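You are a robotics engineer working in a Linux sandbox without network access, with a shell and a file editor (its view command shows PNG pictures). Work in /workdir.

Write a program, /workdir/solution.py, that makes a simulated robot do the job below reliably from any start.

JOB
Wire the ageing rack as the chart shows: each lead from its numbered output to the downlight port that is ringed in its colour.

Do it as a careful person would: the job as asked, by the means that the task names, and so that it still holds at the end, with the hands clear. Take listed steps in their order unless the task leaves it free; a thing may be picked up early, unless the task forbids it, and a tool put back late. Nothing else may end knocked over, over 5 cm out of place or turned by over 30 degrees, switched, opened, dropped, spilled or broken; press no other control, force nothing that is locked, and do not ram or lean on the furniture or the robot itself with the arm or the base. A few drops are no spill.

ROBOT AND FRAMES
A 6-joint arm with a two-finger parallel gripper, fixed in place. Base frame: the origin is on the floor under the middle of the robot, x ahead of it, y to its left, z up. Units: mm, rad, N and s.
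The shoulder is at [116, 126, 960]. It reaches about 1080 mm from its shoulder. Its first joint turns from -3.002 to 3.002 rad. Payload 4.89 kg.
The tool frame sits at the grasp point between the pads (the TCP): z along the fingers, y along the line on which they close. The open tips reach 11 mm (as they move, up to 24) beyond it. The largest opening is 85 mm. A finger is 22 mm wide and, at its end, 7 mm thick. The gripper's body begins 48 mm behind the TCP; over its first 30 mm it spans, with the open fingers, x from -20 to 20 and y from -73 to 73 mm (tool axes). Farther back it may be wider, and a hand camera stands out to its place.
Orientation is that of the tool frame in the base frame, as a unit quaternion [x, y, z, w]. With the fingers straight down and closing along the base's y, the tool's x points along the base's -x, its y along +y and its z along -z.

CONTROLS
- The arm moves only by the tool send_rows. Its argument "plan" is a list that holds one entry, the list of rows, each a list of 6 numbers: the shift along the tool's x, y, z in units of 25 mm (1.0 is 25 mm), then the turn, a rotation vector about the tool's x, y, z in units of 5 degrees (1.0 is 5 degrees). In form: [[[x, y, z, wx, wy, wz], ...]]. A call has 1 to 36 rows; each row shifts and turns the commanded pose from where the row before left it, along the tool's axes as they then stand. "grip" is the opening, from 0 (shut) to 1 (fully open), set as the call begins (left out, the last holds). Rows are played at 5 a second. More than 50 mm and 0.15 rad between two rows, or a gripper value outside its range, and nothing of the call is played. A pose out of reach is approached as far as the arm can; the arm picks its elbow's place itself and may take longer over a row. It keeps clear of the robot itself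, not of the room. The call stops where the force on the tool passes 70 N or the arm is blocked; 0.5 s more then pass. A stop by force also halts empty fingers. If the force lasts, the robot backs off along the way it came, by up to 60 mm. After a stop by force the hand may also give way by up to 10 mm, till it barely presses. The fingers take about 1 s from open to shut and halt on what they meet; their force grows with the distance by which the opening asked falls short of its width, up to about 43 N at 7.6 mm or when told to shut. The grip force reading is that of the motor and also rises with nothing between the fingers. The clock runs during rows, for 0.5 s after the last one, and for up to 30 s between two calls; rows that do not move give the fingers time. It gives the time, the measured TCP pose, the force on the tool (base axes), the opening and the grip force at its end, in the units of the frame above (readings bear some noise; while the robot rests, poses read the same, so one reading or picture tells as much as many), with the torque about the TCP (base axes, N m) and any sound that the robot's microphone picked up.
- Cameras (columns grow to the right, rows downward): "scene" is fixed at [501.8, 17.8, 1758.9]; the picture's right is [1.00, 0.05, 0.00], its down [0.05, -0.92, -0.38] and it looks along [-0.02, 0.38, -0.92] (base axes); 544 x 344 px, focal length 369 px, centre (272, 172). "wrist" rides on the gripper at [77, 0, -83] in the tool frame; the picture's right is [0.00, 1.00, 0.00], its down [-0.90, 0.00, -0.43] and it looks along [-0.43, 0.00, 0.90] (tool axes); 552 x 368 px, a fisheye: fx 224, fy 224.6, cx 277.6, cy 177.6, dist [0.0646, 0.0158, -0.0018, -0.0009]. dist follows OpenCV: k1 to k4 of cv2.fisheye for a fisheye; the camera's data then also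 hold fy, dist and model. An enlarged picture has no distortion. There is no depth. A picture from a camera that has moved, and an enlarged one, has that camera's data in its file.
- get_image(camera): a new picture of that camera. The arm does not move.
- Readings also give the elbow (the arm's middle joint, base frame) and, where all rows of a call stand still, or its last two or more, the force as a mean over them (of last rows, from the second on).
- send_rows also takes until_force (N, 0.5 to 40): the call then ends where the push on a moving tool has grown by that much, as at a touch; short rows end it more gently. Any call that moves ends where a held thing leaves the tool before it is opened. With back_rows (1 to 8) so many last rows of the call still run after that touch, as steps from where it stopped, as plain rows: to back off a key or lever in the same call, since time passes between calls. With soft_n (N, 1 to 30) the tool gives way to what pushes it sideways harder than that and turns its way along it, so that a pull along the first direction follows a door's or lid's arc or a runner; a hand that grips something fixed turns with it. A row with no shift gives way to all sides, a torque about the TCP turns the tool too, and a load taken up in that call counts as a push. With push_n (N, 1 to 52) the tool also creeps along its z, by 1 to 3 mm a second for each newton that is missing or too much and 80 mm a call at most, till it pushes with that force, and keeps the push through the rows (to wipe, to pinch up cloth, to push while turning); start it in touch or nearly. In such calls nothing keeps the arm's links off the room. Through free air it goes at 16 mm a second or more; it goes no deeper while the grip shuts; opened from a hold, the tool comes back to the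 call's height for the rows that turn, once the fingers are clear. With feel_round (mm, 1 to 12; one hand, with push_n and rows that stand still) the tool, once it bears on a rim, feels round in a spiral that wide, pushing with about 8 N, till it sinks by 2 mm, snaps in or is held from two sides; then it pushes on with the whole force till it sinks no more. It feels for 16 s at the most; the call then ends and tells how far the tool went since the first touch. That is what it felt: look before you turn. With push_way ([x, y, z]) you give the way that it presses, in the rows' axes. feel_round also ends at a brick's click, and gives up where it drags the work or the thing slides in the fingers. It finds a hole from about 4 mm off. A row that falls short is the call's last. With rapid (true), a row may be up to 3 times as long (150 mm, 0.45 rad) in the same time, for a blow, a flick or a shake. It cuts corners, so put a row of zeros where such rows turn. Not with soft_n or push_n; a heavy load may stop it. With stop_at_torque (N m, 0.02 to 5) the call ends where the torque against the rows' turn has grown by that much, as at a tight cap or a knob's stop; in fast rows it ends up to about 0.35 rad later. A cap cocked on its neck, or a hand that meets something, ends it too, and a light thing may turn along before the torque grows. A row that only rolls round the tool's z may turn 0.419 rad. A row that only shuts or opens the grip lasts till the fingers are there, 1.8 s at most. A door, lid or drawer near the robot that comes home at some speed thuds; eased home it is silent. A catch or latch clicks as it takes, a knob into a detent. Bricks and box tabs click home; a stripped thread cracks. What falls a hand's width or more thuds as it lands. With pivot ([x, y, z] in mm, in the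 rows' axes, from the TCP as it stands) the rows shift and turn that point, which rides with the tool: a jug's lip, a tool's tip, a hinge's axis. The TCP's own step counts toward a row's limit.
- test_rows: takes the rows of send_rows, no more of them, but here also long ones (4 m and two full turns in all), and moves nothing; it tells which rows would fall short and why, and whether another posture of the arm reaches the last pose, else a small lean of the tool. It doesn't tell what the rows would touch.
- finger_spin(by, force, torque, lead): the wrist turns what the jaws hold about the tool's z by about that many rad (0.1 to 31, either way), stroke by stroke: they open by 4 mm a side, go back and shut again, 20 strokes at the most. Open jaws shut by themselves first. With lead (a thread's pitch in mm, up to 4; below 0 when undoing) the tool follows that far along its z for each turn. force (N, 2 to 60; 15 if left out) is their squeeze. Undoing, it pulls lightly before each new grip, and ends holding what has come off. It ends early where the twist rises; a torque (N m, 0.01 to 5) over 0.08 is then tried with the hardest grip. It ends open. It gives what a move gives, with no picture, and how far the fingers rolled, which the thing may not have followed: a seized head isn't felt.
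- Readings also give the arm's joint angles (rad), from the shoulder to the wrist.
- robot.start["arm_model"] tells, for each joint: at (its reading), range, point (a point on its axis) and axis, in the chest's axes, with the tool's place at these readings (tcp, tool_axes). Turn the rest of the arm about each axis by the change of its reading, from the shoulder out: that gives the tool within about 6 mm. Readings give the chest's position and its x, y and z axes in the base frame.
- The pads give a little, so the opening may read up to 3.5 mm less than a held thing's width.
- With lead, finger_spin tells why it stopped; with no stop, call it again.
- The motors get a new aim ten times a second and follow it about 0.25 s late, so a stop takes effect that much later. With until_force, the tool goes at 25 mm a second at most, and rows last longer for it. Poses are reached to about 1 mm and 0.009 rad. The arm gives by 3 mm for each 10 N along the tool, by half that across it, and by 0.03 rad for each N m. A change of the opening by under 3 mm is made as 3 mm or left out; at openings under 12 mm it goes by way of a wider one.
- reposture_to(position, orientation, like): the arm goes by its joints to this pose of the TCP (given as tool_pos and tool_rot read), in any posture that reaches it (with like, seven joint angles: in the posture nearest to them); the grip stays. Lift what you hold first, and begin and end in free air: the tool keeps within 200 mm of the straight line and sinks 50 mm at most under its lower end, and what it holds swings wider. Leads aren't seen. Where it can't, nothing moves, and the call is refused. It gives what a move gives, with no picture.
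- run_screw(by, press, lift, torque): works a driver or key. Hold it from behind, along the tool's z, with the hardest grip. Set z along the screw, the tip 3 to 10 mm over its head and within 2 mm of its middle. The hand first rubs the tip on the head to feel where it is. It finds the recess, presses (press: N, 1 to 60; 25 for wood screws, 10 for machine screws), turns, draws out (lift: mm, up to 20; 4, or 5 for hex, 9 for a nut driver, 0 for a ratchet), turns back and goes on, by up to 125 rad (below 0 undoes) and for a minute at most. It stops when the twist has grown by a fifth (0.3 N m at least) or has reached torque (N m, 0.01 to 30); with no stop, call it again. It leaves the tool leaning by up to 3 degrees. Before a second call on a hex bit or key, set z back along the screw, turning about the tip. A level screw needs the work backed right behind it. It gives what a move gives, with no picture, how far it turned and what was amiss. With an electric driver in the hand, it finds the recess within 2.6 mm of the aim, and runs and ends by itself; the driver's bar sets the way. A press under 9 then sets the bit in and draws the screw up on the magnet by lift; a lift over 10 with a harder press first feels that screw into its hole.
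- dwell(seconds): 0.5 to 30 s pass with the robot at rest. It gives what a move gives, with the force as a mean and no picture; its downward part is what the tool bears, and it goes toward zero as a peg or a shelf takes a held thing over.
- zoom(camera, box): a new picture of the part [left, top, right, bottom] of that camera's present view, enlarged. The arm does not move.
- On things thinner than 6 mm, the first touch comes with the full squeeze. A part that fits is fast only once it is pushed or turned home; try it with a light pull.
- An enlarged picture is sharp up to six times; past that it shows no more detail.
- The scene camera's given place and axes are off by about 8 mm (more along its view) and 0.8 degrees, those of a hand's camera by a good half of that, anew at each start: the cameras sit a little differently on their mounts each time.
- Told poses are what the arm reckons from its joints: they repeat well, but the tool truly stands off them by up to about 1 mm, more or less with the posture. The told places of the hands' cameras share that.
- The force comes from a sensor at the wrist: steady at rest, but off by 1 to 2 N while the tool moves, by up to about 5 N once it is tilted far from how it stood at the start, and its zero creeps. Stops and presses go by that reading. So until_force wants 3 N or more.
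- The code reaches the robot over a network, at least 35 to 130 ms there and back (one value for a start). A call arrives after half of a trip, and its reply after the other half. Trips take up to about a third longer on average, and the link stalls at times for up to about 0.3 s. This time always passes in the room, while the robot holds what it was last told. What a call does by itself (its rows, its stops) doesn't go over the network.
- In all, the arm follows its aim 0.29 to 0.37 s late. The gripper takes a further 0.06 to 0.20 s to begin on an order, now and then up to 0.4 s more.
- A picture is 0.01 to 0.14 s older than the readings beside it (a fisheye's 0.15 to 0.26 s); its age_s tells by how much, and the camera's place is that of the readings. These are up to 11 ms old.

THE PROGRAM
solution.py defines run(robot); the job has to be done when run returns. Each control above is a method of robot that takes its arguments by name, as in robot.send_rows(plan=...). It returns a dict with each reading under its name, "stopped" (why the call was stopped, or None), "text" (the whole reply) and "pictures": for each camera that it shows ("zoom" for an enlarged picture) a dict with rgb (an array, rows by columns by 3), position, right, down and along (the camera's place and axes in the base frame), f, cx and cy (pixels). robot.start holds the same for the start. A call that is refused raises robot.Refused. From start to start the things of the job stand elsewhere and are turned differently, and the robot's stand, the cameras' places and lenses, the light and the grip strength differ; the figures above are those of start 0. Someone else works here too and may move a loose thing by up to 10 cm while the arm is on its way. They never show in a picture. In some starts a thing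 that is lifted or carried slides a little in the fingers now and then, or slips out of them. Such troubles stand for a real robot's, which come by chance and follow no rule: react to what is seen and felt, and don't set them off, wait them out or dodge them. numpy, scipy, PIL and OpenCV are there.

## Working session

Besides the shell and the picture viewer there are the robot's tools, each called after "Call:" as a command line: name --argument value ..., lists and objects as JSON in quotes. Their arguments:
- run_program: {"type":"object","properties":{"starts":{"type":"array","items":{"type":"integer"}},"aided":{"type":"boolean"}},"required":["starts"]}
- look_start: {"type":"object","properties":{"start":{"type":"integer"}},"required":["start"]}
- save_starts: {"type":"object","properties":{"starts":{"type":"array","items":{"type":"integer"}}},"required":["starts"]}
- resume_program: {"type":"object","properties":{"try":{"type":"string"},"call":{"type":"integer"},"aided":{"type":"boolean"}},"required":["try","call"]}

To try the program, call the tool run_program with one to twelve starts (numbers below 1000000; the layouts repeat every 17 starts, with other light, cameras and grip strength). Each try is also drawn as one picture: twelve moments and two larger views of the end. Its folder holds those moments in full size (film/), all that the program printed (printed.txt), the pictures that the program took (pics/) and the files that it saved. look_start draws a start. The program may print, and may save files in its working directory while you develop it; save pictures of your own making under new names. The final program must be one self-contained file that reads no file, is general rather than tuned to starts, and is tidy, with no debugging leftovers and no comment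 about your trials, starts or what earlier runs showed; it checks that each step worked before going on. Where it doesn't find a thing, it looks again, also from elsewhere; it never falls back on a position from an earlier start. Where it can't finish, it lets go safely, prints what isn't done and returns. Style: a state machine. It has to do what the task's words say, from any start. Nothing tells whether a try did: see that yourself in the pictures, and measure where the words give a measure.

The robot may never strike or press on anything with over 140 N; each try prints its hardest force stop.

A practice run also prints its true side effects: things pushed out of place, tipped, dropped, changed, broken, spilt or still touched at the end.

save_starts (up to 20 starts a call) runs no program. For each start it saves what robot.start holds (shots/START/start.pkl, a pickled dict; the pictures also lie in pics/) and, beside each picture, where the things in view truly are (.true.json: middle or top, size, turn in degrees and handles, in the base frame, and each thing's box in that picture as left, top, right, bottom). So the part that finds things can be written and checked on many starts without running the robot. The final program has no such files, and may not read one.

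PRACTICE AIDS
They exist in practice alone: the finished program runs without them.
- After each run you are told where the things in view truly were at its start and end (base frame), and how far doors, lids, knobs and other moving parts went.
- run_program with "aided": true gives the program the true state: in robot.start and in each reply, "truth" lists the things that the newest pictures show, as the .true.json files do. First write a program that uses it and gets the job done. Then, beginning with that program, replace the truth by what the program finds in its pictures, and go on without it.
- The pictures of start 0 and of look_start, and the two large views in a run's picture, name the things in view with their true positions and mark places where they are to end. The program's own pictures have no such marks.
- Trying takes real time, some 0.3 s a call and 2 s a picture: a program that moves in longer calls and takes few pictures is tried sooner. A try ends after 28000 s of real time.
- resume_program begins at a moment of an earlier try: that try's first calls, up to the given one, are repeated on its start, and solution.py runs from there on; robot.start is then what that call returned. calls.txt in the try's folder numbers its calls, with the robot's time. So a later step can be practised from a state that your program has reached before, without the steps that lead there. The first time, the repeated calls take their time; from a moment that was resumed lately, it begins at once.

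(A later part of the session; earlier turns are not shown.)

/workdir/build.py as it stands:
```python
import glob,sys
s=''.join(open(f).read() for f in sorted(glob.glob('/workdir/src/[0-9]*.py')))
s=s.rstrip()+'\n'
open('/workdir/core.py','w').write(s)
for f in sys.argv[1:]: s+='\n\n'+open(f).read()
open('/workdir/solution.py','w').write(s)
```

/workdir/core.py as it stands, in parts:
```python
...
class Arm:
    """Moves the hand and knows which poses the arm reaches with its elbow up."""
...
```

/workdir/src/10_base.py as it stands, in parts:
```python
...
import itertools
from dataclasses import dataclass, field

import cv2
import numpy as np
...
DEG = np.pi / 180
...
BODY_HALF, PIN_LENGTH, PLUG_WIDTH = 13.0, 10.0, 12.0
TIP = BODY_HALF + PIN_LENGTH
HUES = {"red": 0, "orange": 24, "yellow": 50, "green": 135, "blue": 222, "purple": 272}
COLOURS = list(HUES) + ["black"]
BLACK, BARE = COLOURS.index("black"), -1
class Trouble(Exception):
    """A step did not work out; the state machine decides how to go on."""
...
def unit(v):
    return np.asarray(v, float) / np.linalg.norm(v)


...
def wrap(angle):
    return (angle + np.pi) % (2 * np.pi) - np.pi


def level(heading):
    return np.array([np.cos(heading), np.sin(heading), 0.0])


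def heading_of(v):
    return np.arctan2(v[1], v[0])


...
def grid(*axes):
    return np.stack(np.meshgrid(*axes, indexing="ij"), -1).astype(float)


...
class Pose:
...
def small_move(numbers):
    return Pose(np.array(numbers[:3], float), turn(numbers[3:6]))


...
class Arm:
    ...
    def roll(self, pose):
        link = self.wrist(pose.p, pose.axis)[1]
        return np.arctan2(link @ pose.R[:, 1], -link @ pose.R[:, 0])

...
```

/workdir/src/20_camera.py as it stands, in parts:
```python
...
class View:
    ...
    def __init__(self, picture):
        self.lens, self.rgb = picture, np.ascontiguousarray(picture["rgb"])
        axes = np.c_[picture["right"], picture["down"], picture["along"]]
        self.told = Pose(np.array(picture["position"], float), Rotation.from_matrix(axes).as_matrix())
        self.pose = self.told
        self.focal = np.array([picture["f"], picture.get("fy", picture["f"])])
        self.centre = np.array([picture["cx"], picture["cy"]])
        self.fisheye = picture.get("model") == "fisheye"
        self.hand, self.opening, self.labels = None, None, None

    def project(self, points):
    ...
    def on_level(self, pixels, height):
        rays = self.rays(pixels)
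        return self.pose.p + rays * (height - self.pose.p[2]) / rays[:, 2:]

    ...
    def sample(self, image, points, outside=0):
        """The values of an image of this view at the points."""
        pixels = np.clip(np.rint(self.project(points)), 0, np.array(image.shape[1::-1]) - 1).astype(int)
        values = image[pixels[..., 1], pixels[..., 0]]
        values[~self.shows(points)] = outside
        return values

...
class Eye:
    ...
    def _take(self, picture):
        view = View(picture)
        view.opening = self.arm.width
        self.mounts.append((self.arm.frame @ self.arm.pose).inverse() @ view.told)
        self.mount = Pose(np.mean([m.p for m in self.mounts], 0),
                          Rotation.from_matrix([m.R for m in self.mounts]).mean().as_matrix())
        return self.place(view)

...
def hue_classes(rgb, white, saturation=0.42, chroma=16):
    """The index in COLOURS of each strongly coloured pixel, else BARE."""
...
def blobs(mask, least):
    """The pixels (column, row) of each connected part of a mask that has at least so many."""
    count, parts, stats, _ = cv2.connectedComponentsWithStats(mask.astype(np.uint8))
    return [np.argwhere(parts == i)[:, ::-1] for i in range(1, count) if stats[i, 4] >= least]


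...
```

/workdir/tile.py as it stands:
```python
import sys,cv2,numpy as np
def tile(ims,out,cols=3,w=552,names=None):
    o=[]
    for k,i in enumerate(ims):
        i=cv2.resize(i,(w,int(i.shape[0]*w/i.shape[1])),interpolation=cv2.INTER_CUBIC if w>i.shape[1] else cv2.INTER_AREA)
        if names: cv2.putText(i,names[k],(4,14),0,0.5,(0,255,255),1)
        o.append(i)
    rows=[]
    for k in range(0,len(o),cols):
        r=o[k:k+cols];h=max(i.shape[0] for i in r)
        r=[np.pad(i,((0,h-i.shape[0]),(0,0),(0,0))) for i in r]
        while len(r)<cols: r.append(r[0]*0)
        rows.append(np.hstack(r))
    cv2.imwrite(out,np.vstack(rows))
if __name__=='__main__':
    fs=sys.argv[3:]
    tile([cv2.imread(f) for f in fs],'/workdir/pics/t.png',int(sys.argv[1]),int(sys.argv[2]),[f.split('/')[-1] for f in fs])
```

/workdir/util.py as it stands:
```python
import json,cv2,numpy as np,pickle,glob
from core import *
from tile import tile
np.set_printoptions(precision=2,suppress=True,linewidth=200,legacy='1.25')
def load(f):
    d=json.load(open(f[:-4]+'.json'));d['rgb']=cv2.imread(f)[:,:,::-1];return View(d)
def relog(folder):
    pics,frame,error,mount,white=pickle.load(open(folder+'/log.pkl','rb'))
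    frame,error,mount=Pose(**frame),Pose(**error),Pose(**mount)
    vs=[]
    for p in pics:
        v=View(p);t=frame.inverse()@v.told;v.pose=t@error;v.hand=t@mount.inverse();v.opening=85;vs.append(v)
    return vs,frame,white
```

View /workdir/pics/t.png

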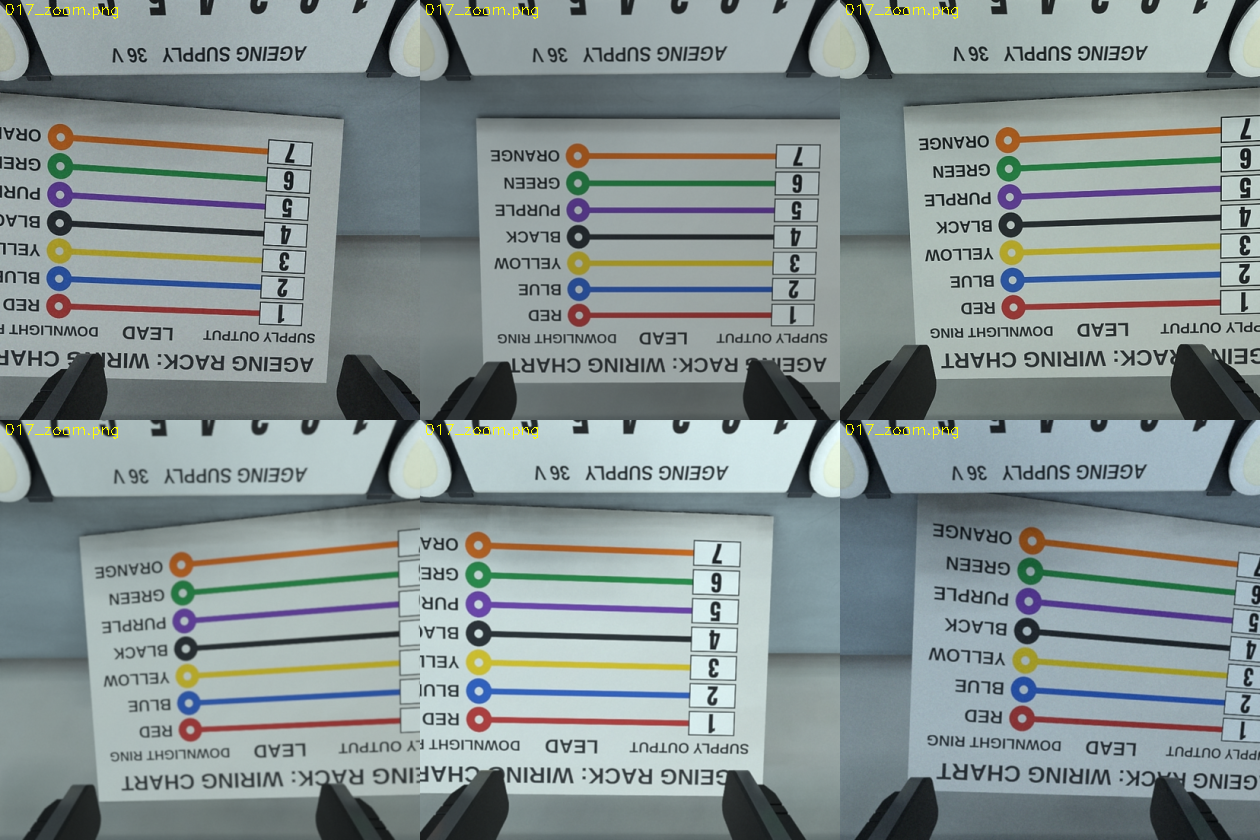

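```bash
cd /workdir && ls runs/004_start0/pics | grep png | tr '\n' ' '; cat runs/004_start0/calls.txt | cut -c1-110 | head -60; python - <<'EOF'
import pickle
d=pickle.load(open('runs/004_start0/log.pkl','rb'))
print(type(d),len(d))
for x in (d if isinstance(d,list) else d.items()):
    print(type(x), x.keys() if isinstance(x,dict) else [type(y) if not isinstance(y,str) else y for y in x])
EOF
```

```text
000_scene.png 000_wrist.png 004_wrist.png 005_zoom.png 008_zoom.png 009_zoom.png 011_zoom.png 014_zoom.png 015_wrist.png 017_scene.png 018_wrist.png 023_zoom.png 024_wrist.png 025_scene.png 041_zoom.png 050_zoom.png 052_wrist.png 056_zoom.png 058_zoom.png 062_wrist.png 063_zoom.png 066_zoom.png 067_zoom.png 069_zoom.png 072_zoom.png 073_wrist.png 076_scene.png 077_wrist.png 082_zoom.png 083_wrist.png 084_scene.png 100_zoom.png 109_zoom.png 111_wrist.png 115_zoom.png 117_zoom.png 1 4.0 s send_rows
2 6.7 s send_rows
3 6.7 s get_image
4 6.8 s zoom
5 7.6 s send_rows
6 8.8 s send_rows
7 8.9 s zoom
8 8.9 s zoom
9 10.8 s send_rows
10 10.8 s zoom
11 12.6 s send_rows
12 12.7 s zoom
13 12.7 s get_image
14 15.4 s send_rows
15 15.4 s get_image
16 15.5 s get_image
17 18.1 s send_rows
18 19.5 s send_rows
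19 20.8 s send_rows
20 20.8 s zoom
21 20.8 s get_image
22 20.9 s get_image
23 21.9 s send_rows
24 22.9 s send_rows
25 24.0 s send_rows
26 25.0 s send_rows
27 26.0 s send_rows
28 27.0 s send_rows
29 28.0 s send_rows
30 29.1 s send_rows
31 30.1 s send_rows
32 31.1 s send_rows
33 32.1 s send_rows
34 33.1 s send_rows
35 34.2 s send_rows
36 34.2 s zoom
37 35.2 s send_rows
38 36.3 s send_rows
39 37.3 s send_rows
40 38.3 s send_rows
41 39.3 s send_rows
42 41.4 s send_rows
43 41.4 s zoom
44 42.4 s send_rows
45 42.5 s get_image
46 43.7 s send_rows
47 48.0 s send_rows
48 48.0 s zoom
49 50.4 s send_rows
50 50.5 s zoom
51 52.7 s send_rows
52 56.3 s send_rows
53 56.4 s get_image
54 56.4 s zoom
55 57.2 s send_rows
56 58.5 s send_rows
57 58.5 s zoom
58 58.6 s zoom
59 60.4 s send_rows
60 60.5 s zoom
<class 'list'> 34
<class 'dict'> dict_keys(['position', 'right', 'down', 'along', 'f', 'cx', 'cy', 'fy', 'dist', 'model', 'age_s', 'rgb', 'tool', 'truth', 'box', 'cam'])
<class 'dict'> dict_keys(['position', 'right', 'down', 'along', 'f', 'cx', 'cy', 'age_s', 'rgb', 'tool', 'truth', 'box', 'cam'])
<class 'dict'> dict_keys(['position', 'right', 'down', 'along', 'f', 'cx', 'cy', 'age_s', 'rgb', 'tool', 'truth', 'box', 'cam'])
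<class 'dict'> dict_keys(['position', 'right', 'down', 'along', 'f', 'cx', 'cy', 'age_s', 'rgb', 'tool', 'truth', 'box', 'cam'])
<class 'dict'> dict_keys(['position', 'right', 'down', 'along', 'f', 'cx', 'cy', 'age_s', 'rgb', 'tool', 'truth', 'box', 'cam'])
<class 'dict'> dict_keys(['position', 'right', 'down', 'along', 'f', 'cx', 'cy', 'age_s', 'rgb', 'tool', 'truth', 'box', 'cam'])
<class 'dict'> dict_keys(['position', 'right', 'down', 'along', 'f', 'cx', 'cy', 'fy', 'dist', 'model', 'age_s', 'rgb', 'tool', 'truth', 'box', 'cam'])
<class 'dict'> dict_keys(['position', 'right', 'down', 'along', 'f', 'cx', 'cy', 'age_s', 'rgb', 'tool', 'truth', 'box', 'cam'])
<class 'dict'> dict_keys(['position', 'right', 'down', 'along', 'f', 'cx', 'cy', 'fy', 'dist', 'model', 'age_s', 'rgb', 'tool', 'truth', 'box', 'cam'])
<class 'dict'> dict_keys(['position', 'right', 'down', 'along', 'f', 'cx', 'cy', 'age_s', 'rgb', 'tool', 'truth', 'box', 'cam'])
<class 'dict'> dict_keys(['position', 'right', 'down', 'along', 'f', 'cx', 'cy', 'fy', 'dist', 'model', 'age_s', 'rgb', 'tool', 'truth', 'box', 'cam'])
<class 'dict'> dict_keys(['position', 'right', 'down', 'along', 'f', 'cx', 'cy', 'age_s', 'rgb', 'tool', 'truth', 'box', 'cam'])
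<class 'dict'> dict_keys(['position', 'right', 'down', 'along', 'f', 'cx', 'cy', 'age_s', 'rgb', 'tool', 'truth', 'box', 'cam'])
<class 'dict'> dict_keys(['position', 'right', 'down', 'along', 'f', 'cx', 'cy', 'age_s', 'rgb', 'tool', 'truth', 'box', 'cam'])
<class 'dict'> dict_keys(['position', 'right', 'down', 'along', 'f', 'cx', 'cy', 'fy', 'dist', 'model', 'age_s', 'rgb', 'tool', 'truth', 'box', 'cam'])
<class 'dict'> dict_keys(['position', 'right', 'down', 'along', 'f', 'cx', 'cy', 'age_s', 'rgb', 'tool', 'truth', 'box', 'cam'])
<class 'dict'> dict_keys(['position', 'right', 'down', 'along', 'f', 'cx', 'cy', 'age_s', 'rgb', 'tool', 'truth', 'box', 'cam'])
<class 'dict'> dict_keys(['position', 'right', 'down', 'along', 'f', 'cx', 'cy', 'fy', 'dist', 'model', 'age_s', 'rgb', 'tool', 'truth', 'box', 'cam'])
<class 'dict'> dict_keys(['position', 'right', 'down', 'along', 'f', 'cx', 'cy', 'age_s', 'rgb', 'tool', 'truth', 'box', 'cam'])
<class 'dict'> dict_keys(['position', 'right', 'down', 'along', 'f', 'cx', 'cy', 'age_s', 'rgb', 'tool', 'truth', 'box', 'cam'])
<class 'dict'> dict_keys(['position', 'right', 'down', 'along', 'f', 'cx', 'cy', 'age_s', 'rgb', 'tool', 'truth', 'box', 'cam'])
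<class 'dict'> dict_keys(['position', 'right', 'down', 'along', 'f', 'cx', 'cy', 'age_s', 'rgb', 'tool', 'truth', 'box', 'cam'])
<class 'dict'> dict_keys(['position', 'right', 'down', 'along', 'f', 'cx', 'cy', 'age_s', 'rgb', 'tool', 'truth', 'box', 'cam'])
<class 'dict'> dict_keys(['position', 'right', 'down', 'along', 'f', 'cx', 'cy', 'fy', 'dist', 'model', 'age_s', 'rgb', 'tool', 'truth', 'box', 'cam'])
<class 'dict'> dict_keys(['position', 'right', 'down', 'along', 'f', 'cx', 'cy', 'age_s', 'rgb', 'tool', 'truth', 'box', 'cam'])
<class 'dict'> dict_keys(['position', 'right', 'down', 'along', 'f', 'cx', 'cy', 'fy', 'dist', 'model', 'age_s', 'rgb', 'tool', 'truth', 'box', 'cam'])
<class 'dict'> dict_keys(['position', 'right', 'down', 'along', 'f', 'cx', 'cy', 'age_s', 'rgb', 'tool', 'truth', 'box', 'cam'])
<class 'dict'> dict_keys(['position', 'right', 'down', 'along', 'f', 'cx', 'cy', 'fy', 'dist', 'model', 'age_s', 'rgb', 'tool', 'truth', 'box', 'cam'])
<class 'dict'> dict_keys(['position', 'right', 'down', 'along', 'f', 'cx', 'cy', 'age_s', 'rgb', 'tool', 'truth', 'box', 'cam'])
<class 'dict'> dict_keys(['position', 'right', 'down', 'along', 'f', 'cx', 'cy', 'age_s', 'rgb', 'tool', 'truth', 'box', 'cam'])
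<class 'dict'> dict_keys(['position', 'right', 'down', 'along', 'f', 'cx', 'cy', 'age_s', 'rgb', 'tool', 'truth', 'box', 'cam'])
<class 'dict'> dict_keys(['position', 'right', 'down', 'along', 'f', 'cx', 'cy', 'fy', 'dist', 'model', 'age_s', 'rgb', 'tool', 'truth', 'box', 'cam'])
<class 'dict'> dict_keys(['position', 'right', 'down', 'along', 'f', 'cx', 'cy', 'age_s', 'rgb', 'tool', 'truth', 'box', 'cam'])
<class 'dict'> dict_keys(['position', 'right', 'down', 'along', 'f', 'cx', 'cy', 'age_s', 'rgb', 'tool', 'truth', 'box', 'cam'])
```

```bash
cd /workdir && python tile.py 4 330 runs/004_start0/pics/{005,008,009,011,014,023,041,050,056,058,063,066,067,069,072,082}_zoom.png
```

```text
(no output)
```

View /workdir/pics/t.png

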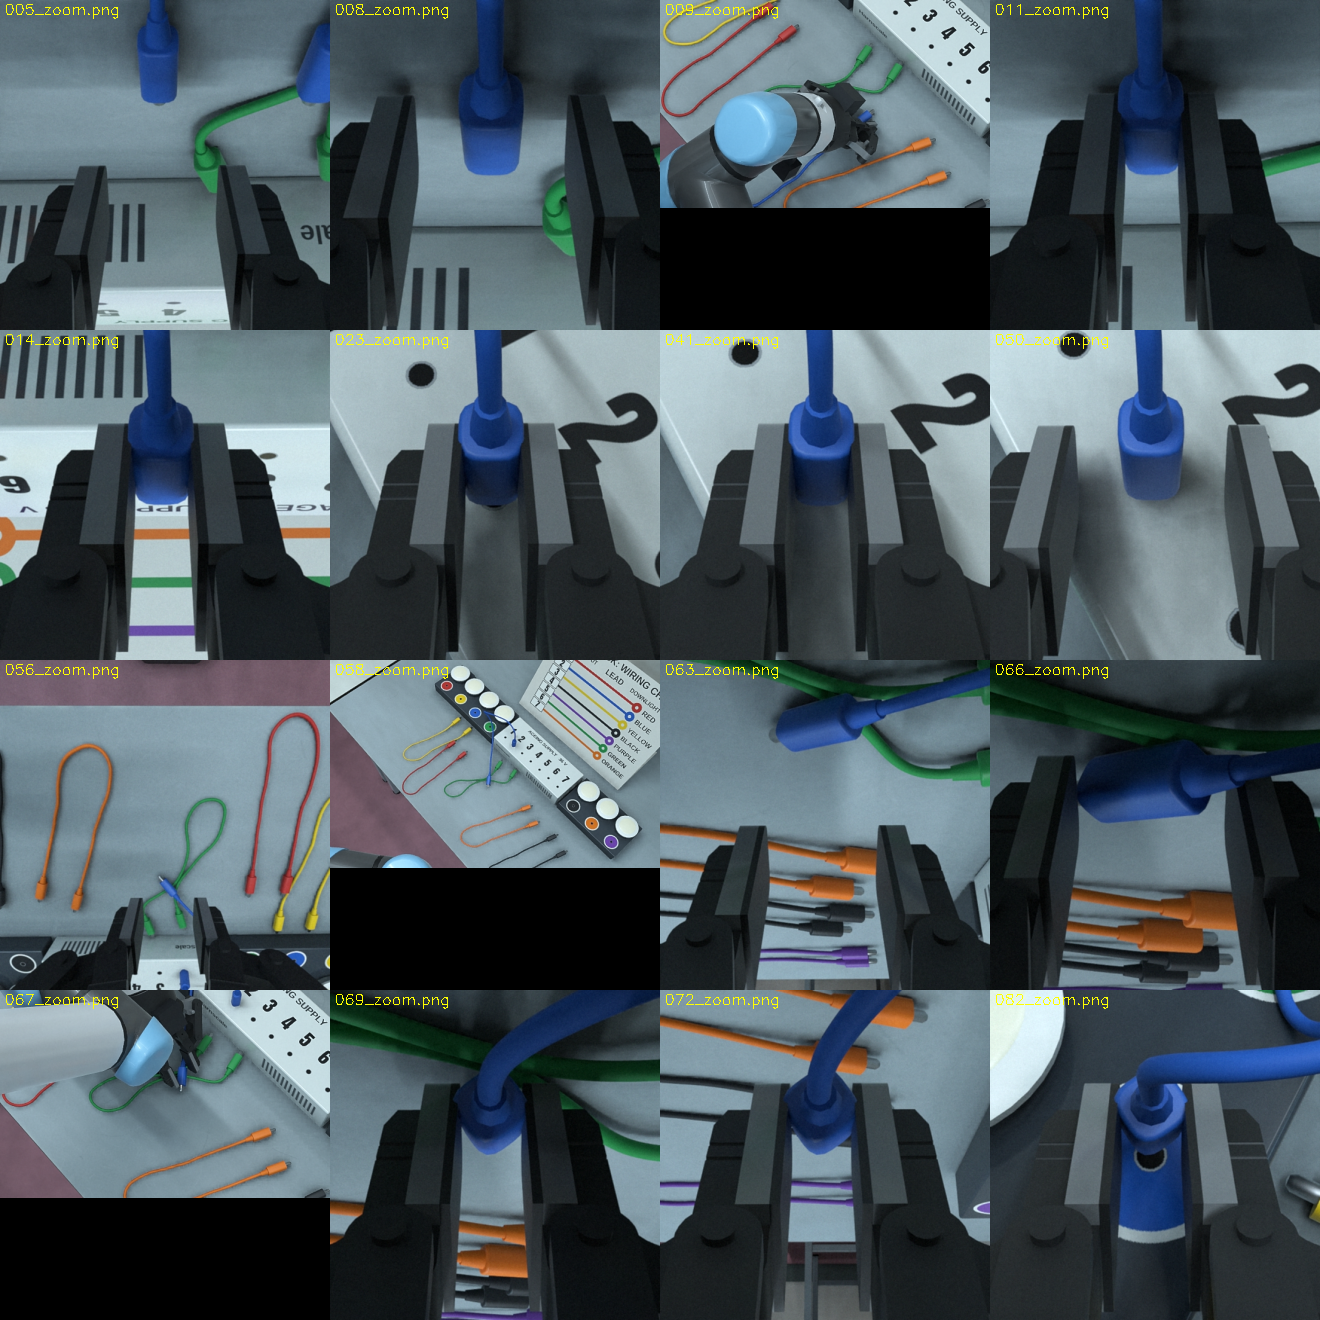

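```bash
cd /workdir && cut -c1-200 runs/004_start0/printed.txt | sed -n 8,40p; python - <<'EOF'
from util import *
class R: pass
r=R();r.start=pickle.load(open('shots/0/start.pkl','rb'))
a=Arm(r);print({k:v for k,v in a.__dict__.items() if k not in('robot','reading','frame')})
print(r.start.keys())
EOF
```

```text
go [554.  490.6 878.2] err [-0.5 -0.4  0.4] [-0.05  0.07 -0.13] 15.4 [553.5, 490.2, 878.5] [0.129, 0.988, 0.012, -0.087] F [-0.5, 0.0, -0.5] [0.0, -0.09, -0.01] w 12.0 42.5 [0.543, 0.639, 0.0, 1.388, 
go [580.2 558.1 889.5] err [ 0.6 -0.2  0. ] [-0.26 -0.12 -0.23] 18.1 [580.8, 557.9, 889.5] [0.54, 0.705, 0.283, -0.364] F [-0.8, 0.9, -3.6] [0.26, -0.01, -0.03] w 12.0 42.8 [0.372, 0.719, 0.0, 1.604, 
go [580.2 558.1 834.5] err [-0.3 -0.2 -0.4] [ 0.   -0.1   0.16] 19.5 [579.9, 557.9, 834.1] [0.541, 0.703, 0.28, -0.366] F [-0.9, 1.0, -2.8] [0.17, -0.03, -0.02] w 12.0 42.9 [0.372, 0.812, 0.0, 1.611, 
go [580.2 558.1 833.5] err [-0.1 -0.2 -0.1] [ 0.   -0.1   0.16] 20.8 [580.1, 557.9, 833.4] [0.541, 0.703, 0.28, -0.366] F [-0.9, 1.2, -3.0] [0.17, -0.03, -0.01] w 12.0 42.6 [0.372, 0.813, 0.0, 1.611, 
push [-0.1 -0.2  1.6] 21.9 [580.1, 557.9, 831.1] [0.541, 0.703, 0.28, -0.366] F [-0.7, 0.9, -2.8] [0.18, -0.02, 0.0] w 12.0 43.3 [0.372, 0.817, 0.0, 1.611, 2.583, 0.621, 1.763] None []
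push [-0.3 -0.   0.6] 22.9 [579.9, 558.1, 830.1] [0.541, 0.703, 0.281, -0.366] F [-0.9, 0.8, -2.8] [0.2, -0.03, -0.02] w 12.0 42.9 [0.372, 0.819, 0.0, 1.611, 2.585, 0.621, 1.763] None []
push [ 0.  -0.1 -0.9] 24.0 [580.2, 558.0, 828.6] [0.54, 0.703, 0.282, -0.367] F [-1.1, 1.0, -0.3] [0.28, -0.03, -0.04] w 12.0 42.4 [0.372, 0.822, 0.0, 1.611, 2.588, 0.618, 1.761] None []
push [ 0.3 -0.4 -1.7] 25.0 [580.5, 557.7, 827.8] [0.54, 0.703, 0.283, -0.368] F [-1.4, 1.5, 2.6] [0.29, 0.03, 0.01] w 12.0 43.3 [0.37, 0.826, 0.0, 1.611, 2.592, 0.614, 1.761] None []
push [ 0.1 -0.  -2.9] 26.0 [580.3, 558.1, 826.6] [0.539, 0.703, 0.283, -0.369] F [-2.3, 2.8, 3.6] [0.39, 0.08, 0.02] w 12.0 42.9 [0.37, 0.829, 0.0, 1.609, 2.595, 0.611, 1.759] None []
push [ 0.1 -0.  -3.2] 27.0 [580.3, 558.1, 826.3] [0.539, 0.702, 0.284, -0.369] F [-2.8, 1.8, 6.2] [0.4, 0.09, 0.02] w 12.0 42.8 [0.37, 0.831, 0.0, 1.609, 2.595, 0.611, 1.759] None []
push [ 0.  -0.1 -4.3] 28.0 [580.2, 558.0, 825.2] [0.538, 0.702, 0.285, -0.37] F [-3.3, 1.5, 9.2] [0.44, 0.1, 0.01] w 12.0 43.3 [0.37, 0.833, 0.0, 1.609, 2.599, 0.607, 1.758] None []
push [ 0.4 -0.3 -5.1] 29.1 [580.6, 557.8, 824.4] [0.537, 0.702, 0.286, -0.371] F [-3.5, 1.5, 12.6] [0.46, 0.15, 0.07] w 12.0 42.5 [0.368, 0.834, 0.0, 1.609, 2.601, 0.604, 1.756] None []
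push [ 0.2 -0.2 -7.6] 30.1 [580.4, 557.9, 821.9] [0.537, 0.702, 0.285, -0.371] F [-3.2, 2.0, 10.1] [0.48, 0.13, 0.05] w 12.0 42.7 [0.368, 0.84, 0.0, 1.609, 2.604, 0.606, 1.758] None ['heard: snap']
push [ 0.1 -0.  -9.4] 31.1 [580.3, 558.1, 820.1] [0.538, 0.702, 0.285, -0.37] F [-3.5, 1.6, 12.2] [0.46, 0.14, 0.02] w 12.0 42.6 [0.368, 0.843, 0.0, 1.609, 2.606, 0.606, 1.758] None []
push [ 0.2 -0.  -9.5] 32.1 [580.4, 558.1, 820.0] [0.536, 0.702, 0.286, -0.371] F [-4.3, 1.5, 15.6] [0.52, 0.14, 0.02] w 12.0 42.9 [0.368, 0.843, 0.0, 1.609, 2.608, 0.604, 1.756] None []
push [ 0.2 -0.  -9.6] 33.1 [580.4, 558.1, 819.9] [0.536, 0.701, 0.287, -0.372] F [-5.1, 1.5, 20.0] [0.55, 0.18, 0.06] w 12.0 43.2 [0.368, 0.845, 0.0, 1.609, 2.611, 0.6, 1.754] None []
push [ 0.2 -0.  -9.7] 34.2 [580.4, 558.1, 819.8] [0.534, 0.701, 0.289, -0.374] F [-6.0, 1.1, 24.0] [0.65, 0.22, 0.06] w 12.0 42.8 [0.367, 0.848, 0.0, 1.609, 2.613, 0.595, 1.752] None []
pull [ 0.2  0.1 -9.7] 35.2 [580.4, 558.2, 819.8] [0.535, 0.701, 0.289, -0.373] F [-5.3, 1.2, 20.0] [0.66, 0.17, 0.05] w 12.0 43.1 [0.367, 0.846, 0.0, 1.609, 2.613, 0.597, 1.754] None []
pull [ 0.2  0.1 -9.7] 36.3 [580.4, 558.2, 819.8] [0.535, 0.701, 0.288, -0.373] F [-4.6, 1.4, 15.5] [0.64, 0.14, 0.03] w 12.0 43.2 [0.368, 0.845, 0.0, 1.609, 2.611, 0.599, 1.756] None []
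pull [ 0.2  0.1 -9.6] 37.3 [580.4, 558.2, 819.9] [0.536, 0.701, 0.287, -0.372] F [-3.4, 1.7, 11.7] [0.57, 0.12, 0.06] w 12.0 42.9 [0.368, 0.845, 0.0, 1.609, 2.611, 0.602, 1.758] None []
pull [ 0.1  0.2 -9.5] 38.3 [580.3, 558.3, 820.0] [0.538, 0.702, 0.285, -0.37] F [-2.7, 1.9, 7.2] [0.51, 0.06, 0.02] w 12.0 42.6 [0.37, 0.843, 0.0, 1.609, 2.609, 0.607, 1.759] None []
pull [ 0.1  0.2 -9.4] 39.3 [580.3, 558.3, 820.1] [0.538, 0.702, 0.284, -0.369] F [-2.0, 1.9, 2.7] [0.44, 0.01, -0.02] w 12.0 42.2 [0.37, 0.841, 0.0, 1.609, 2.608, 0.611, 1.761] None []
go [580.3 558.3 820.1] err [ 0.1  0.3 -1.7] [ 0.18 -0.53  0.1 ] 41.4 [580.4, 558.6, 818.4] [0.541, 0.705, 0.277, -0.364] F [-0.7, 1.2, -2.7] [0.21, 0.0, 0.01] w 29.6 0.2 [0.374, 0.838, 0.0, 1.606, 2.5
go [590.8 518.5 858.2] err [-0.2 -1.5 -0.4] [-0.22 -0.05  0.05] 42.4 [590.6, 517.0, 857.8] [0.541, 0.703, 0.282, -0.365] F [-1.1, 1.9, -3.3] [0.18, -0.02, -0.04] w 29.6 0.1 [0.307, 0.735, 0.0, 1.655, 
go [590.6 517.  957.8] err [-0.1  0.3 -0.4] [-0.22 -0.05  0.05] 43.7 [590.5, 517.3, 957.4] [0.541, 0.703, 0.282, -0.365] F [-1.3, 1.3, -3.3] [0.23, -0.05, -0.07] w 29.6 0.1 [0.309, 0.579, 0.0, 1.607, 
go [450. 420. 950.] err [ 0.2 -0.5  0.7] [-0.26  0.02 -0.18] 48.0 [450.2, 419.5, 950.7] [-0.384, 0.923, 0.002, -0.001] F [0.5, 0.1, 0.3] [0.0, 0.08, 0.0] w 29.6 0.1 [0.585, 0.258, 0.0, 1.785, 2.042, 1
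go [400. 100. 950.] err [0.  0.1 0.1] [-0.11 -0.04 -0.03] 50.4 [400.0, 100.1, 950.1] [-0.383, 0.924, 0.001, 0.0] F [-0.2, 0.2, 0.0] [-0.02, -0.02, 0.0] w 29.6 0.1 [-0.103, -0.295, 0.0, 2.327, 2.033, 1
go [480. 400. 950.] err [-0.4  0.4 -0.9] [0.13 0.22 0.23] 52.7 [479.6, 400.4, 949.1] [-0.375, 0.911, 0.065, 0.159] F [0.0, -0.4, -0.2] [0.09, 0.0, -0.01] w 29.6 0.1 [0.487, 0.169, 0.0, 2.044, 2.543, 1
real 59.82497429847717
[{'name': 'blue plug', 'centre': [507.0, 479.0, 749.0], 'size': [12.0, 12.0, 46.0], 'yaw': -136.0, 'tilt': 77, 'foot_top_z': [737.0, 761.0]}, {'name': 'blue plug', 'centre': [507.0, 479.0, 749.0], 'si
go [499.  487.3 809.8] err [ 0.6 -0.1  0.5] [-0.27 -0.21 -0.37] 56.3 [499.6, 487.2, 810.3] [0.369, 0.879, -0.117, 0.279] F [0.8, 0.7, -0.2] [-0.08, 0.08, -0.1] w 29.6 0.0 [0.845, 0.717, 0.0, 1.606, 2.
go [499.  487.3 777.8] err [-0.   0.5 -0.1] [-0.12  0.07  0.18] 57.2 [499.0, 487.8, 777.7] [0.374, 0.878, -0.116, 0.277] F [0.4, 1.2, -0.8] [-0.15, -0.01, -0.1] w 29.6 0.1 [0.845, 0.771, 0.0, 1.607, 2
go [499.  487.3 769.8] err [ 0.8 -0.1  0. ] [-0.04  0.18  0.27] 58.5 [499.8, 487.2, 769.8] [0.375, 0.878, -0.116, 0.276] F [0.3, 0.7, -0.4] [-0.09, -0.01, -0.06] w 29.6 0.5 [0.841, 0.784, 0.0, 1.611, 
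{'root': array([ 60. ,   0. , 960.1]), 'offset': 133.98719, 'upper': 425.01562065873634, 'fore': 392.0095311026074, 'link': 99.93123999999996, 'hand': 242.09581999999997, 'roll_limit': 3.0293300000000003}
dict_keys(['stopped', 'text', 'time_s', 'tool_pos', 'tool_rot', 'wrist_force', 'wrist_torque', 'width', 'grip_force', 'joint angles', 'elbow', 'chest position', 'chest axes', 'pictures', 'arm_model'])
```

```bash
cd /workdir && cat > src/40_sight.py <<'EOF'
def read_chart(view, white):
    """For each colour, the output in whose row of the chart its line is drawn."""
    classes = hue_classes(view.rgb, white)
    middles = []
    for colour in range(len(HUES)):
        lines = [line for line in map(spread, blobs(classes == colour, 300)) if line[2] > 8 * line[3]]
        if not lines:
            raise Trouble(f"the chart's {COLOURS[colour]} line was not seen")
        middle, along, length, _ = max(lines, key=lambda line: line[2])
        middles.append(middle)
    middles = np.array(middles)
    rays = view.rays(middles)
    top = middles[np.argmax(rays[:, 2] / np.linalg.norm(rays, axis=1))]
    down = np.array([-along[1], along[0]])
    down *= np.sign((middles.mean(0) - top) @ down)
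    depths = (middles - top) @ down
    pitch = np.median(np.diff(np.sort(depths)))
    rows = [int(round(depth / pitch)) for depth in depths]

    def brightness(row):
        pixels = top + row * pitch * down + np.linspace(-length, length, 40)[:, None] * along
        return np.percentile(ndimage.map_coordinates(view.rgb.max(2), pixels.T[::-1], order=0, cval=255), 80)

    rows.append(min((row for row in range(-1, 7) if row not in rows), key=brightness))
    if sorted(rows) != list(range(min(rows), min(rows) + 7)) or brightness(rows[-1]) > 0.6 * brightness(0.5):
        raise Trouble("the chart's rows were not made out")
    return {colour: row - min(rows) for colour, row in enumerate(rows)}


# ---------------------------------------------------------------- plugs in pictures

def section(radius, height, flat=0.0):
    """Points round a circle, or round a square with corners of that radius."""
    angles = np.arange(24) * np.pi / 12 + np.pi / 24
    across = np.c_[np.cos(angles), np.sin(angles)]
    return np.c_[radius * across + flat * np.sign(across), np.full(len(angles), height)]


BODY = np.r_[section(3.5, BODY_HALF, 2.5), section(3.5, -BODY_HALF, 2.5)]
BOOT = np.r_[section(3.75, -BODY_HALF), section(2.6, -BODY_HALF - 10)]
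STUB = np.r_[section(2.4, -BODY_HALF - 9), section(2.4, -BODY_HALF - 25)]
PIN = np.r_[section(2.75, BODY_HALF), section(2.75, TIP - 1)]


def plug_pose(centre, axis):
    """A plug's frame: z runs toward the pin, and y is level."""
    axis = unit(axis)
    side = level(heading_of(axis) + np.pi / 2)
    return Pose(np.asarray(centre, float), np.c_[np.cross(side, axis), side, axis])


def colour_labels(rgb, white):
    """The index in COLOURS of each pixel that has a lead's colour, else BARE."""
    smooth = cv2.GaussianBlur(rgb.astype(np.float32), None, 0.6)
    labels = hue_classes(smooth, white)
    value = (smooth / white).max(2)
    ground = np.percentile(value[labels == BARE], 65)
    labels[(labels == BARE) & (value < 0.55 * ground)] = BLACK
    return labels


def plug_stencil():
    """Points (along, across) that a lying plug covers, and points round it that it leaves bare."""
    body = grid(np.arange(-11.5, 12, 2.3), [-4.5, -2, 2, 4.5]).reshape(-1, 2)
    boot = grid(np.arange(-15, -26, -2), [-0.7, 0.7]).reshape(-1, 2)
    sides = grid(np.arange(-11.5, 12, 2.3), [-9.5, 9.5]).reshape(-1, 2)
    shoulders = grid([-17, -20], [-6, 6]).reshape(-1, 2)
    front = grid([17, 19], [-4, -1.5, 1.5, 4]).reshape(-1, 2)
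    return np.r_[body, boot], np.r_[sides, shoulders, front]


def spot_plugs(view, colour, height=6.0):
    """The plugs of a colour in a view, as if they lay level at a height: (likeness, pose), the best first."""
    mask = view.labels == colour
    thickness = cv2.distanceTransform(mask.astype(np.uint8), cv2.DIST_L2, 5)
    ridge = np.argwhere(mask & (thickness >= ndimage.maximum_filter(thickness, 3) - 0.5))[:, ::-1]
    if not len(ridge):
        return []
    places = view.on_level(ridge, height)
    half_width = (thickness[ridge[:, 1], ridge[:, 0]] - 0.5) / view.scale(places)
    places = np.unique(np.rint(places[(half_width > 3.2) & (half_width < 10)]), axis=0)
    if not len(places):
        return []
    headings = np.arange(0, 2 * np.pi, 5 * DEG)
    covered, bare = plug_stencil()
    own = np.where(mask, 1.0, np.where((view.labels == BARE) | (view.labels == BLACK), 0.0, 0.5))
    likeness = np.empty((len(places), len(headings)))
    for k, heading in enumerate(headings):
        axes = np.array([level(heading), level(heading + np.pi / 2)])
        likeness[:, k] = (view.sample(own, places[:, None] + covered @ axes).mean(1)
                          - view.sample(mask, places[:, None] + bare @ axes, True).mean(1))
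    found = []
    while likeness.max() > 0.7:
        best, k = np.unravel_index(likeness.argmax(), likeness.shape)
        near = np.linalg.norm(places - places[best], axis=1) < 12
        turned = wrap(headings - headings[k])
        rows, columns = np.nonzero(near[:, None] & (np.abs(turned) < 0.5) & (likeness > likeness.max() - 0.04))
        found.append((likeness.max(), plug_pose(places[rows].mean(0), level(headings[k] + turned[columns].mean()))))
        likeness[near] = 0
    return found


def hull(pixels):
    """The corners of the convex hull, and the outward normal of the edge after each."""
    corners = pixels[cv2.convexHull(pixels.astype(np.float32), returnPoints=False)[:, 0]]
    edges = np.roll(corners, -1, 0) - corners
    return corners, edges[:, ::-1] * (1, -1) / np.linalg.norm(edges, axis=1, keepdims=True)


def beyond(view, points, pixels):
    """How many pixels each of the pixels lies outside the picture of a convex thing."""
    corners, normals = hull(view.project(points))
    return (pixels @ normals.T - (corners * normals).sum(1)).max(1)


def outline(view, plug):
    """Pixels along a plug's outline, a millimetre apart, with their outward normals."""
    scale = view.scale(plug.p)
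    pixels, ways = [], []
    for part, others in ((BODY, (BOOT, STUB)), (BOOT, (BODY, STUB))):
        corners, normals = hull(view.project(plug(part)))
        closed = np.r_[corners, corners[:1]]
        run = np.r_[0, np.cumsum(np.linalg.norm(np.diff(closed, axis=0), axis=1))]
        marks = np.arange(0, run[-1], scale)
        points = np.c_[np.interp(marks, run, closed[:, 0]), np.interp(marks, run, closed[:, 1])]
        free = np.all([beyond(view, plug(other), points) > 0.1 * scale for other in others], axis=0)
        pixels.append(points[free])
        ways.append(normals[np.searchsorted(run, marks, "right") - 1][free])
    return np.concatenate(pixels), np.concatenate(ways)


def tint(view, colour):
    """An image that steps down by about one from a lead of this colour to what is behind it."""
    smooth = cv2.GaussianBlur((view.rgb / view.white).astype(np.float32), None, 1.0)
    hue, share, value = np.moveaxis(cv2.cvtColor(smooth, cv2.COLOR_RGB2HSV), -1, 0)
    if colour == BLACK:
        return -np.log(value + 10)
    off = np.abs((hue - HUES[COLOURS[colour]] + 180) % 360 - 180)
    return np.clip(1.6 * share * value / (value + 10), 0, 1) * np.clip((26 - off) / 12, 0, 1)


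def find_edges(view, image, plug, search):
    """The edge pixels found within so many mm of a plug's outline, and how many were sought."""
    pixels, normals = outline(view, plug)
    reach = max(2.0, search * view.scale(plug.p))
    steps = np.arange(-reach - 2, reach + 2.1, 0.25)
    lines = pixels[:, None] + steps[:, None] * normals[:, None]
    profiles = ndimage.map_coordinates(image, [lines[..., 1], lines[..., 0]], order=1, mode="nearest")
    drops = profiles[:, :-16] - profiles[:, 16:]
    best = drops.argmax(1)
    good = (drops.max(1) > 0.2) & (best > 0) & (best < drops.shape[1] - 1)
    return (pixels + steps[best + 8, None] * normals)[good], len(pixels)


def fit_plug(views, colour, guess, freedom, searches=(3, 1.5, 1)):
    """Fit a plug's pose to its edges; also gives, for each view, the share of its outline that was found.

    The freedom tells how far the pose may be off the guess, along and about the plug's own axes.
    """
    images = [tint(view, colour) for view in views]
    freedom = np.r_[freedom, 0.1]

    def gaps(numbers, view, pixels):
        plug = guess @ small_move(numbers)
        outside = np.minimum(beyond(view, plug(BODY), pixels), beyond(view, plug(BOOT), pixels))
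        return outside / view.scale(guess.p) - numbers[6]

    def misfit(numbers, softness):
        gap = np.concatenate([gaps(numbers, view, pixels) for view, (pixels, _) in zip(views, edges)])
        return np.r_[gap / 0.6 / (1 + (gap / softness) ** 2) ** 0.4, numbers / freedom]

    numbers = np.zeros(7)
    for search in searches:
        edges = [find_edges(view, image, guess @ small_move(numbers), search) for view, image in zip(views, images)]
        numbers = least_squares(misfit, numbers, x_scale=freedom, args=(search / 3,), max_nfev=12).x
    shares = [(np.abs(gaps(numbers, view, pixels)) < 0.6).sum() / sought
              for view, (pixels, sought) in zip(views, edges)]
    return guess @ small_move(numbers), shares


EOF
python - <<'EOF'
import re
s=open('/workdir/src/20_camera.py').read()
s=s.replace("self.hand, self.opening, self.labels = None, None, None","self.hand, self.white = None, np.ones(3)\n\n    @cached_property\n    def labels(self):\n        return colour_labels(self.rgb, self.white)")
s=s.replace("view.opening = self.arm.width","view.white = self.white")
open('/workdir/src/20_camera.py','w').write(s)
s=open('/workdir/src/10_base.py').read()
s=s.replace("from dataclasses import dataclass, field\n","from dataclasses import dataclass, field\nfrom functools import cached_property\n")
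open('/workdir/src/10_base.py','w').write(s)
s=open('/workdir/util.py').read()
s=s.replace("v.opening=85","v.white=white")
s+='''
def draw(v,plugs,col=(255,255,255),z=1,crop=None):
    im=cv2.resize(v.rgb[:,:,::-1].copy(),None,fx=z,fy=z,interpolation=cv2.INTER_CUBIC)
    for pl in plugs:
        for p in outline(v,pl)[0]: cv2.circle(im,tuple(int(round(((a+.5)*z-.5)*16)) for a in p),12,col,-1,cv2.LINE_AA,4)
    if crop:
        c=(v.project(plugs[0].p)+.5)*z-.5;r=int(crop*v.scale(plugs[0].p)*z)
        im=cv2.getRectSubPix(im,(2*r,2*r),tuple(map(float,c)))
    return im
PAL=np.array([(0,0,255),(0,128,255),(0,255,255),(0,200,0),(255,60,0),(200,0,160),(0,0,0),(200,200,200)],np.uint8)
'''
open('/workdir/util.py','w').write(s)
EOF
python build.py exp1.py; cat > t1.py <<'EOF'
from util import *
import time
ims=[]
for s in (1,4,5,8,10,16):
    vs,frame,white=relog(f'runs/007_start{s}')
    print(s,read_chart(vs[6],white))
    tr=json.load(open(glob.glob(f'shots/{s}/pics/*scene*.true.json')[0])) if glob.glob(f'shots/{s}/pics/*scene*.true.json') else None
    t=time.time()
    for c in range(7):
        print('  ',COLOURS[c],[[(round(l,2),int(p.p[0]),int(p.p[1]),int(heading_of(p.axis)/DEG)) for l,p in spot_plugs(v,c)] for v in vs[7:]])
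    print(time.time()-t)
    ims.append(PAL[vs[9].labels])
tile(ims,'pics/t.png',3,420)
EOF
python t1.py
```

```text
Traceback (most recent call last):
  File "/workdir/t1.py", line 6, in <module>
    print(s,read_chart(vs[6],white))
            ~~~~~~~~~~^^^^^^^^^^^^^
  File "/workdir/core.py", line 497, in read_chart
    raise Trouble("the chart's rows were not made out")
core.Trouble: the chart's rows were not made out
```

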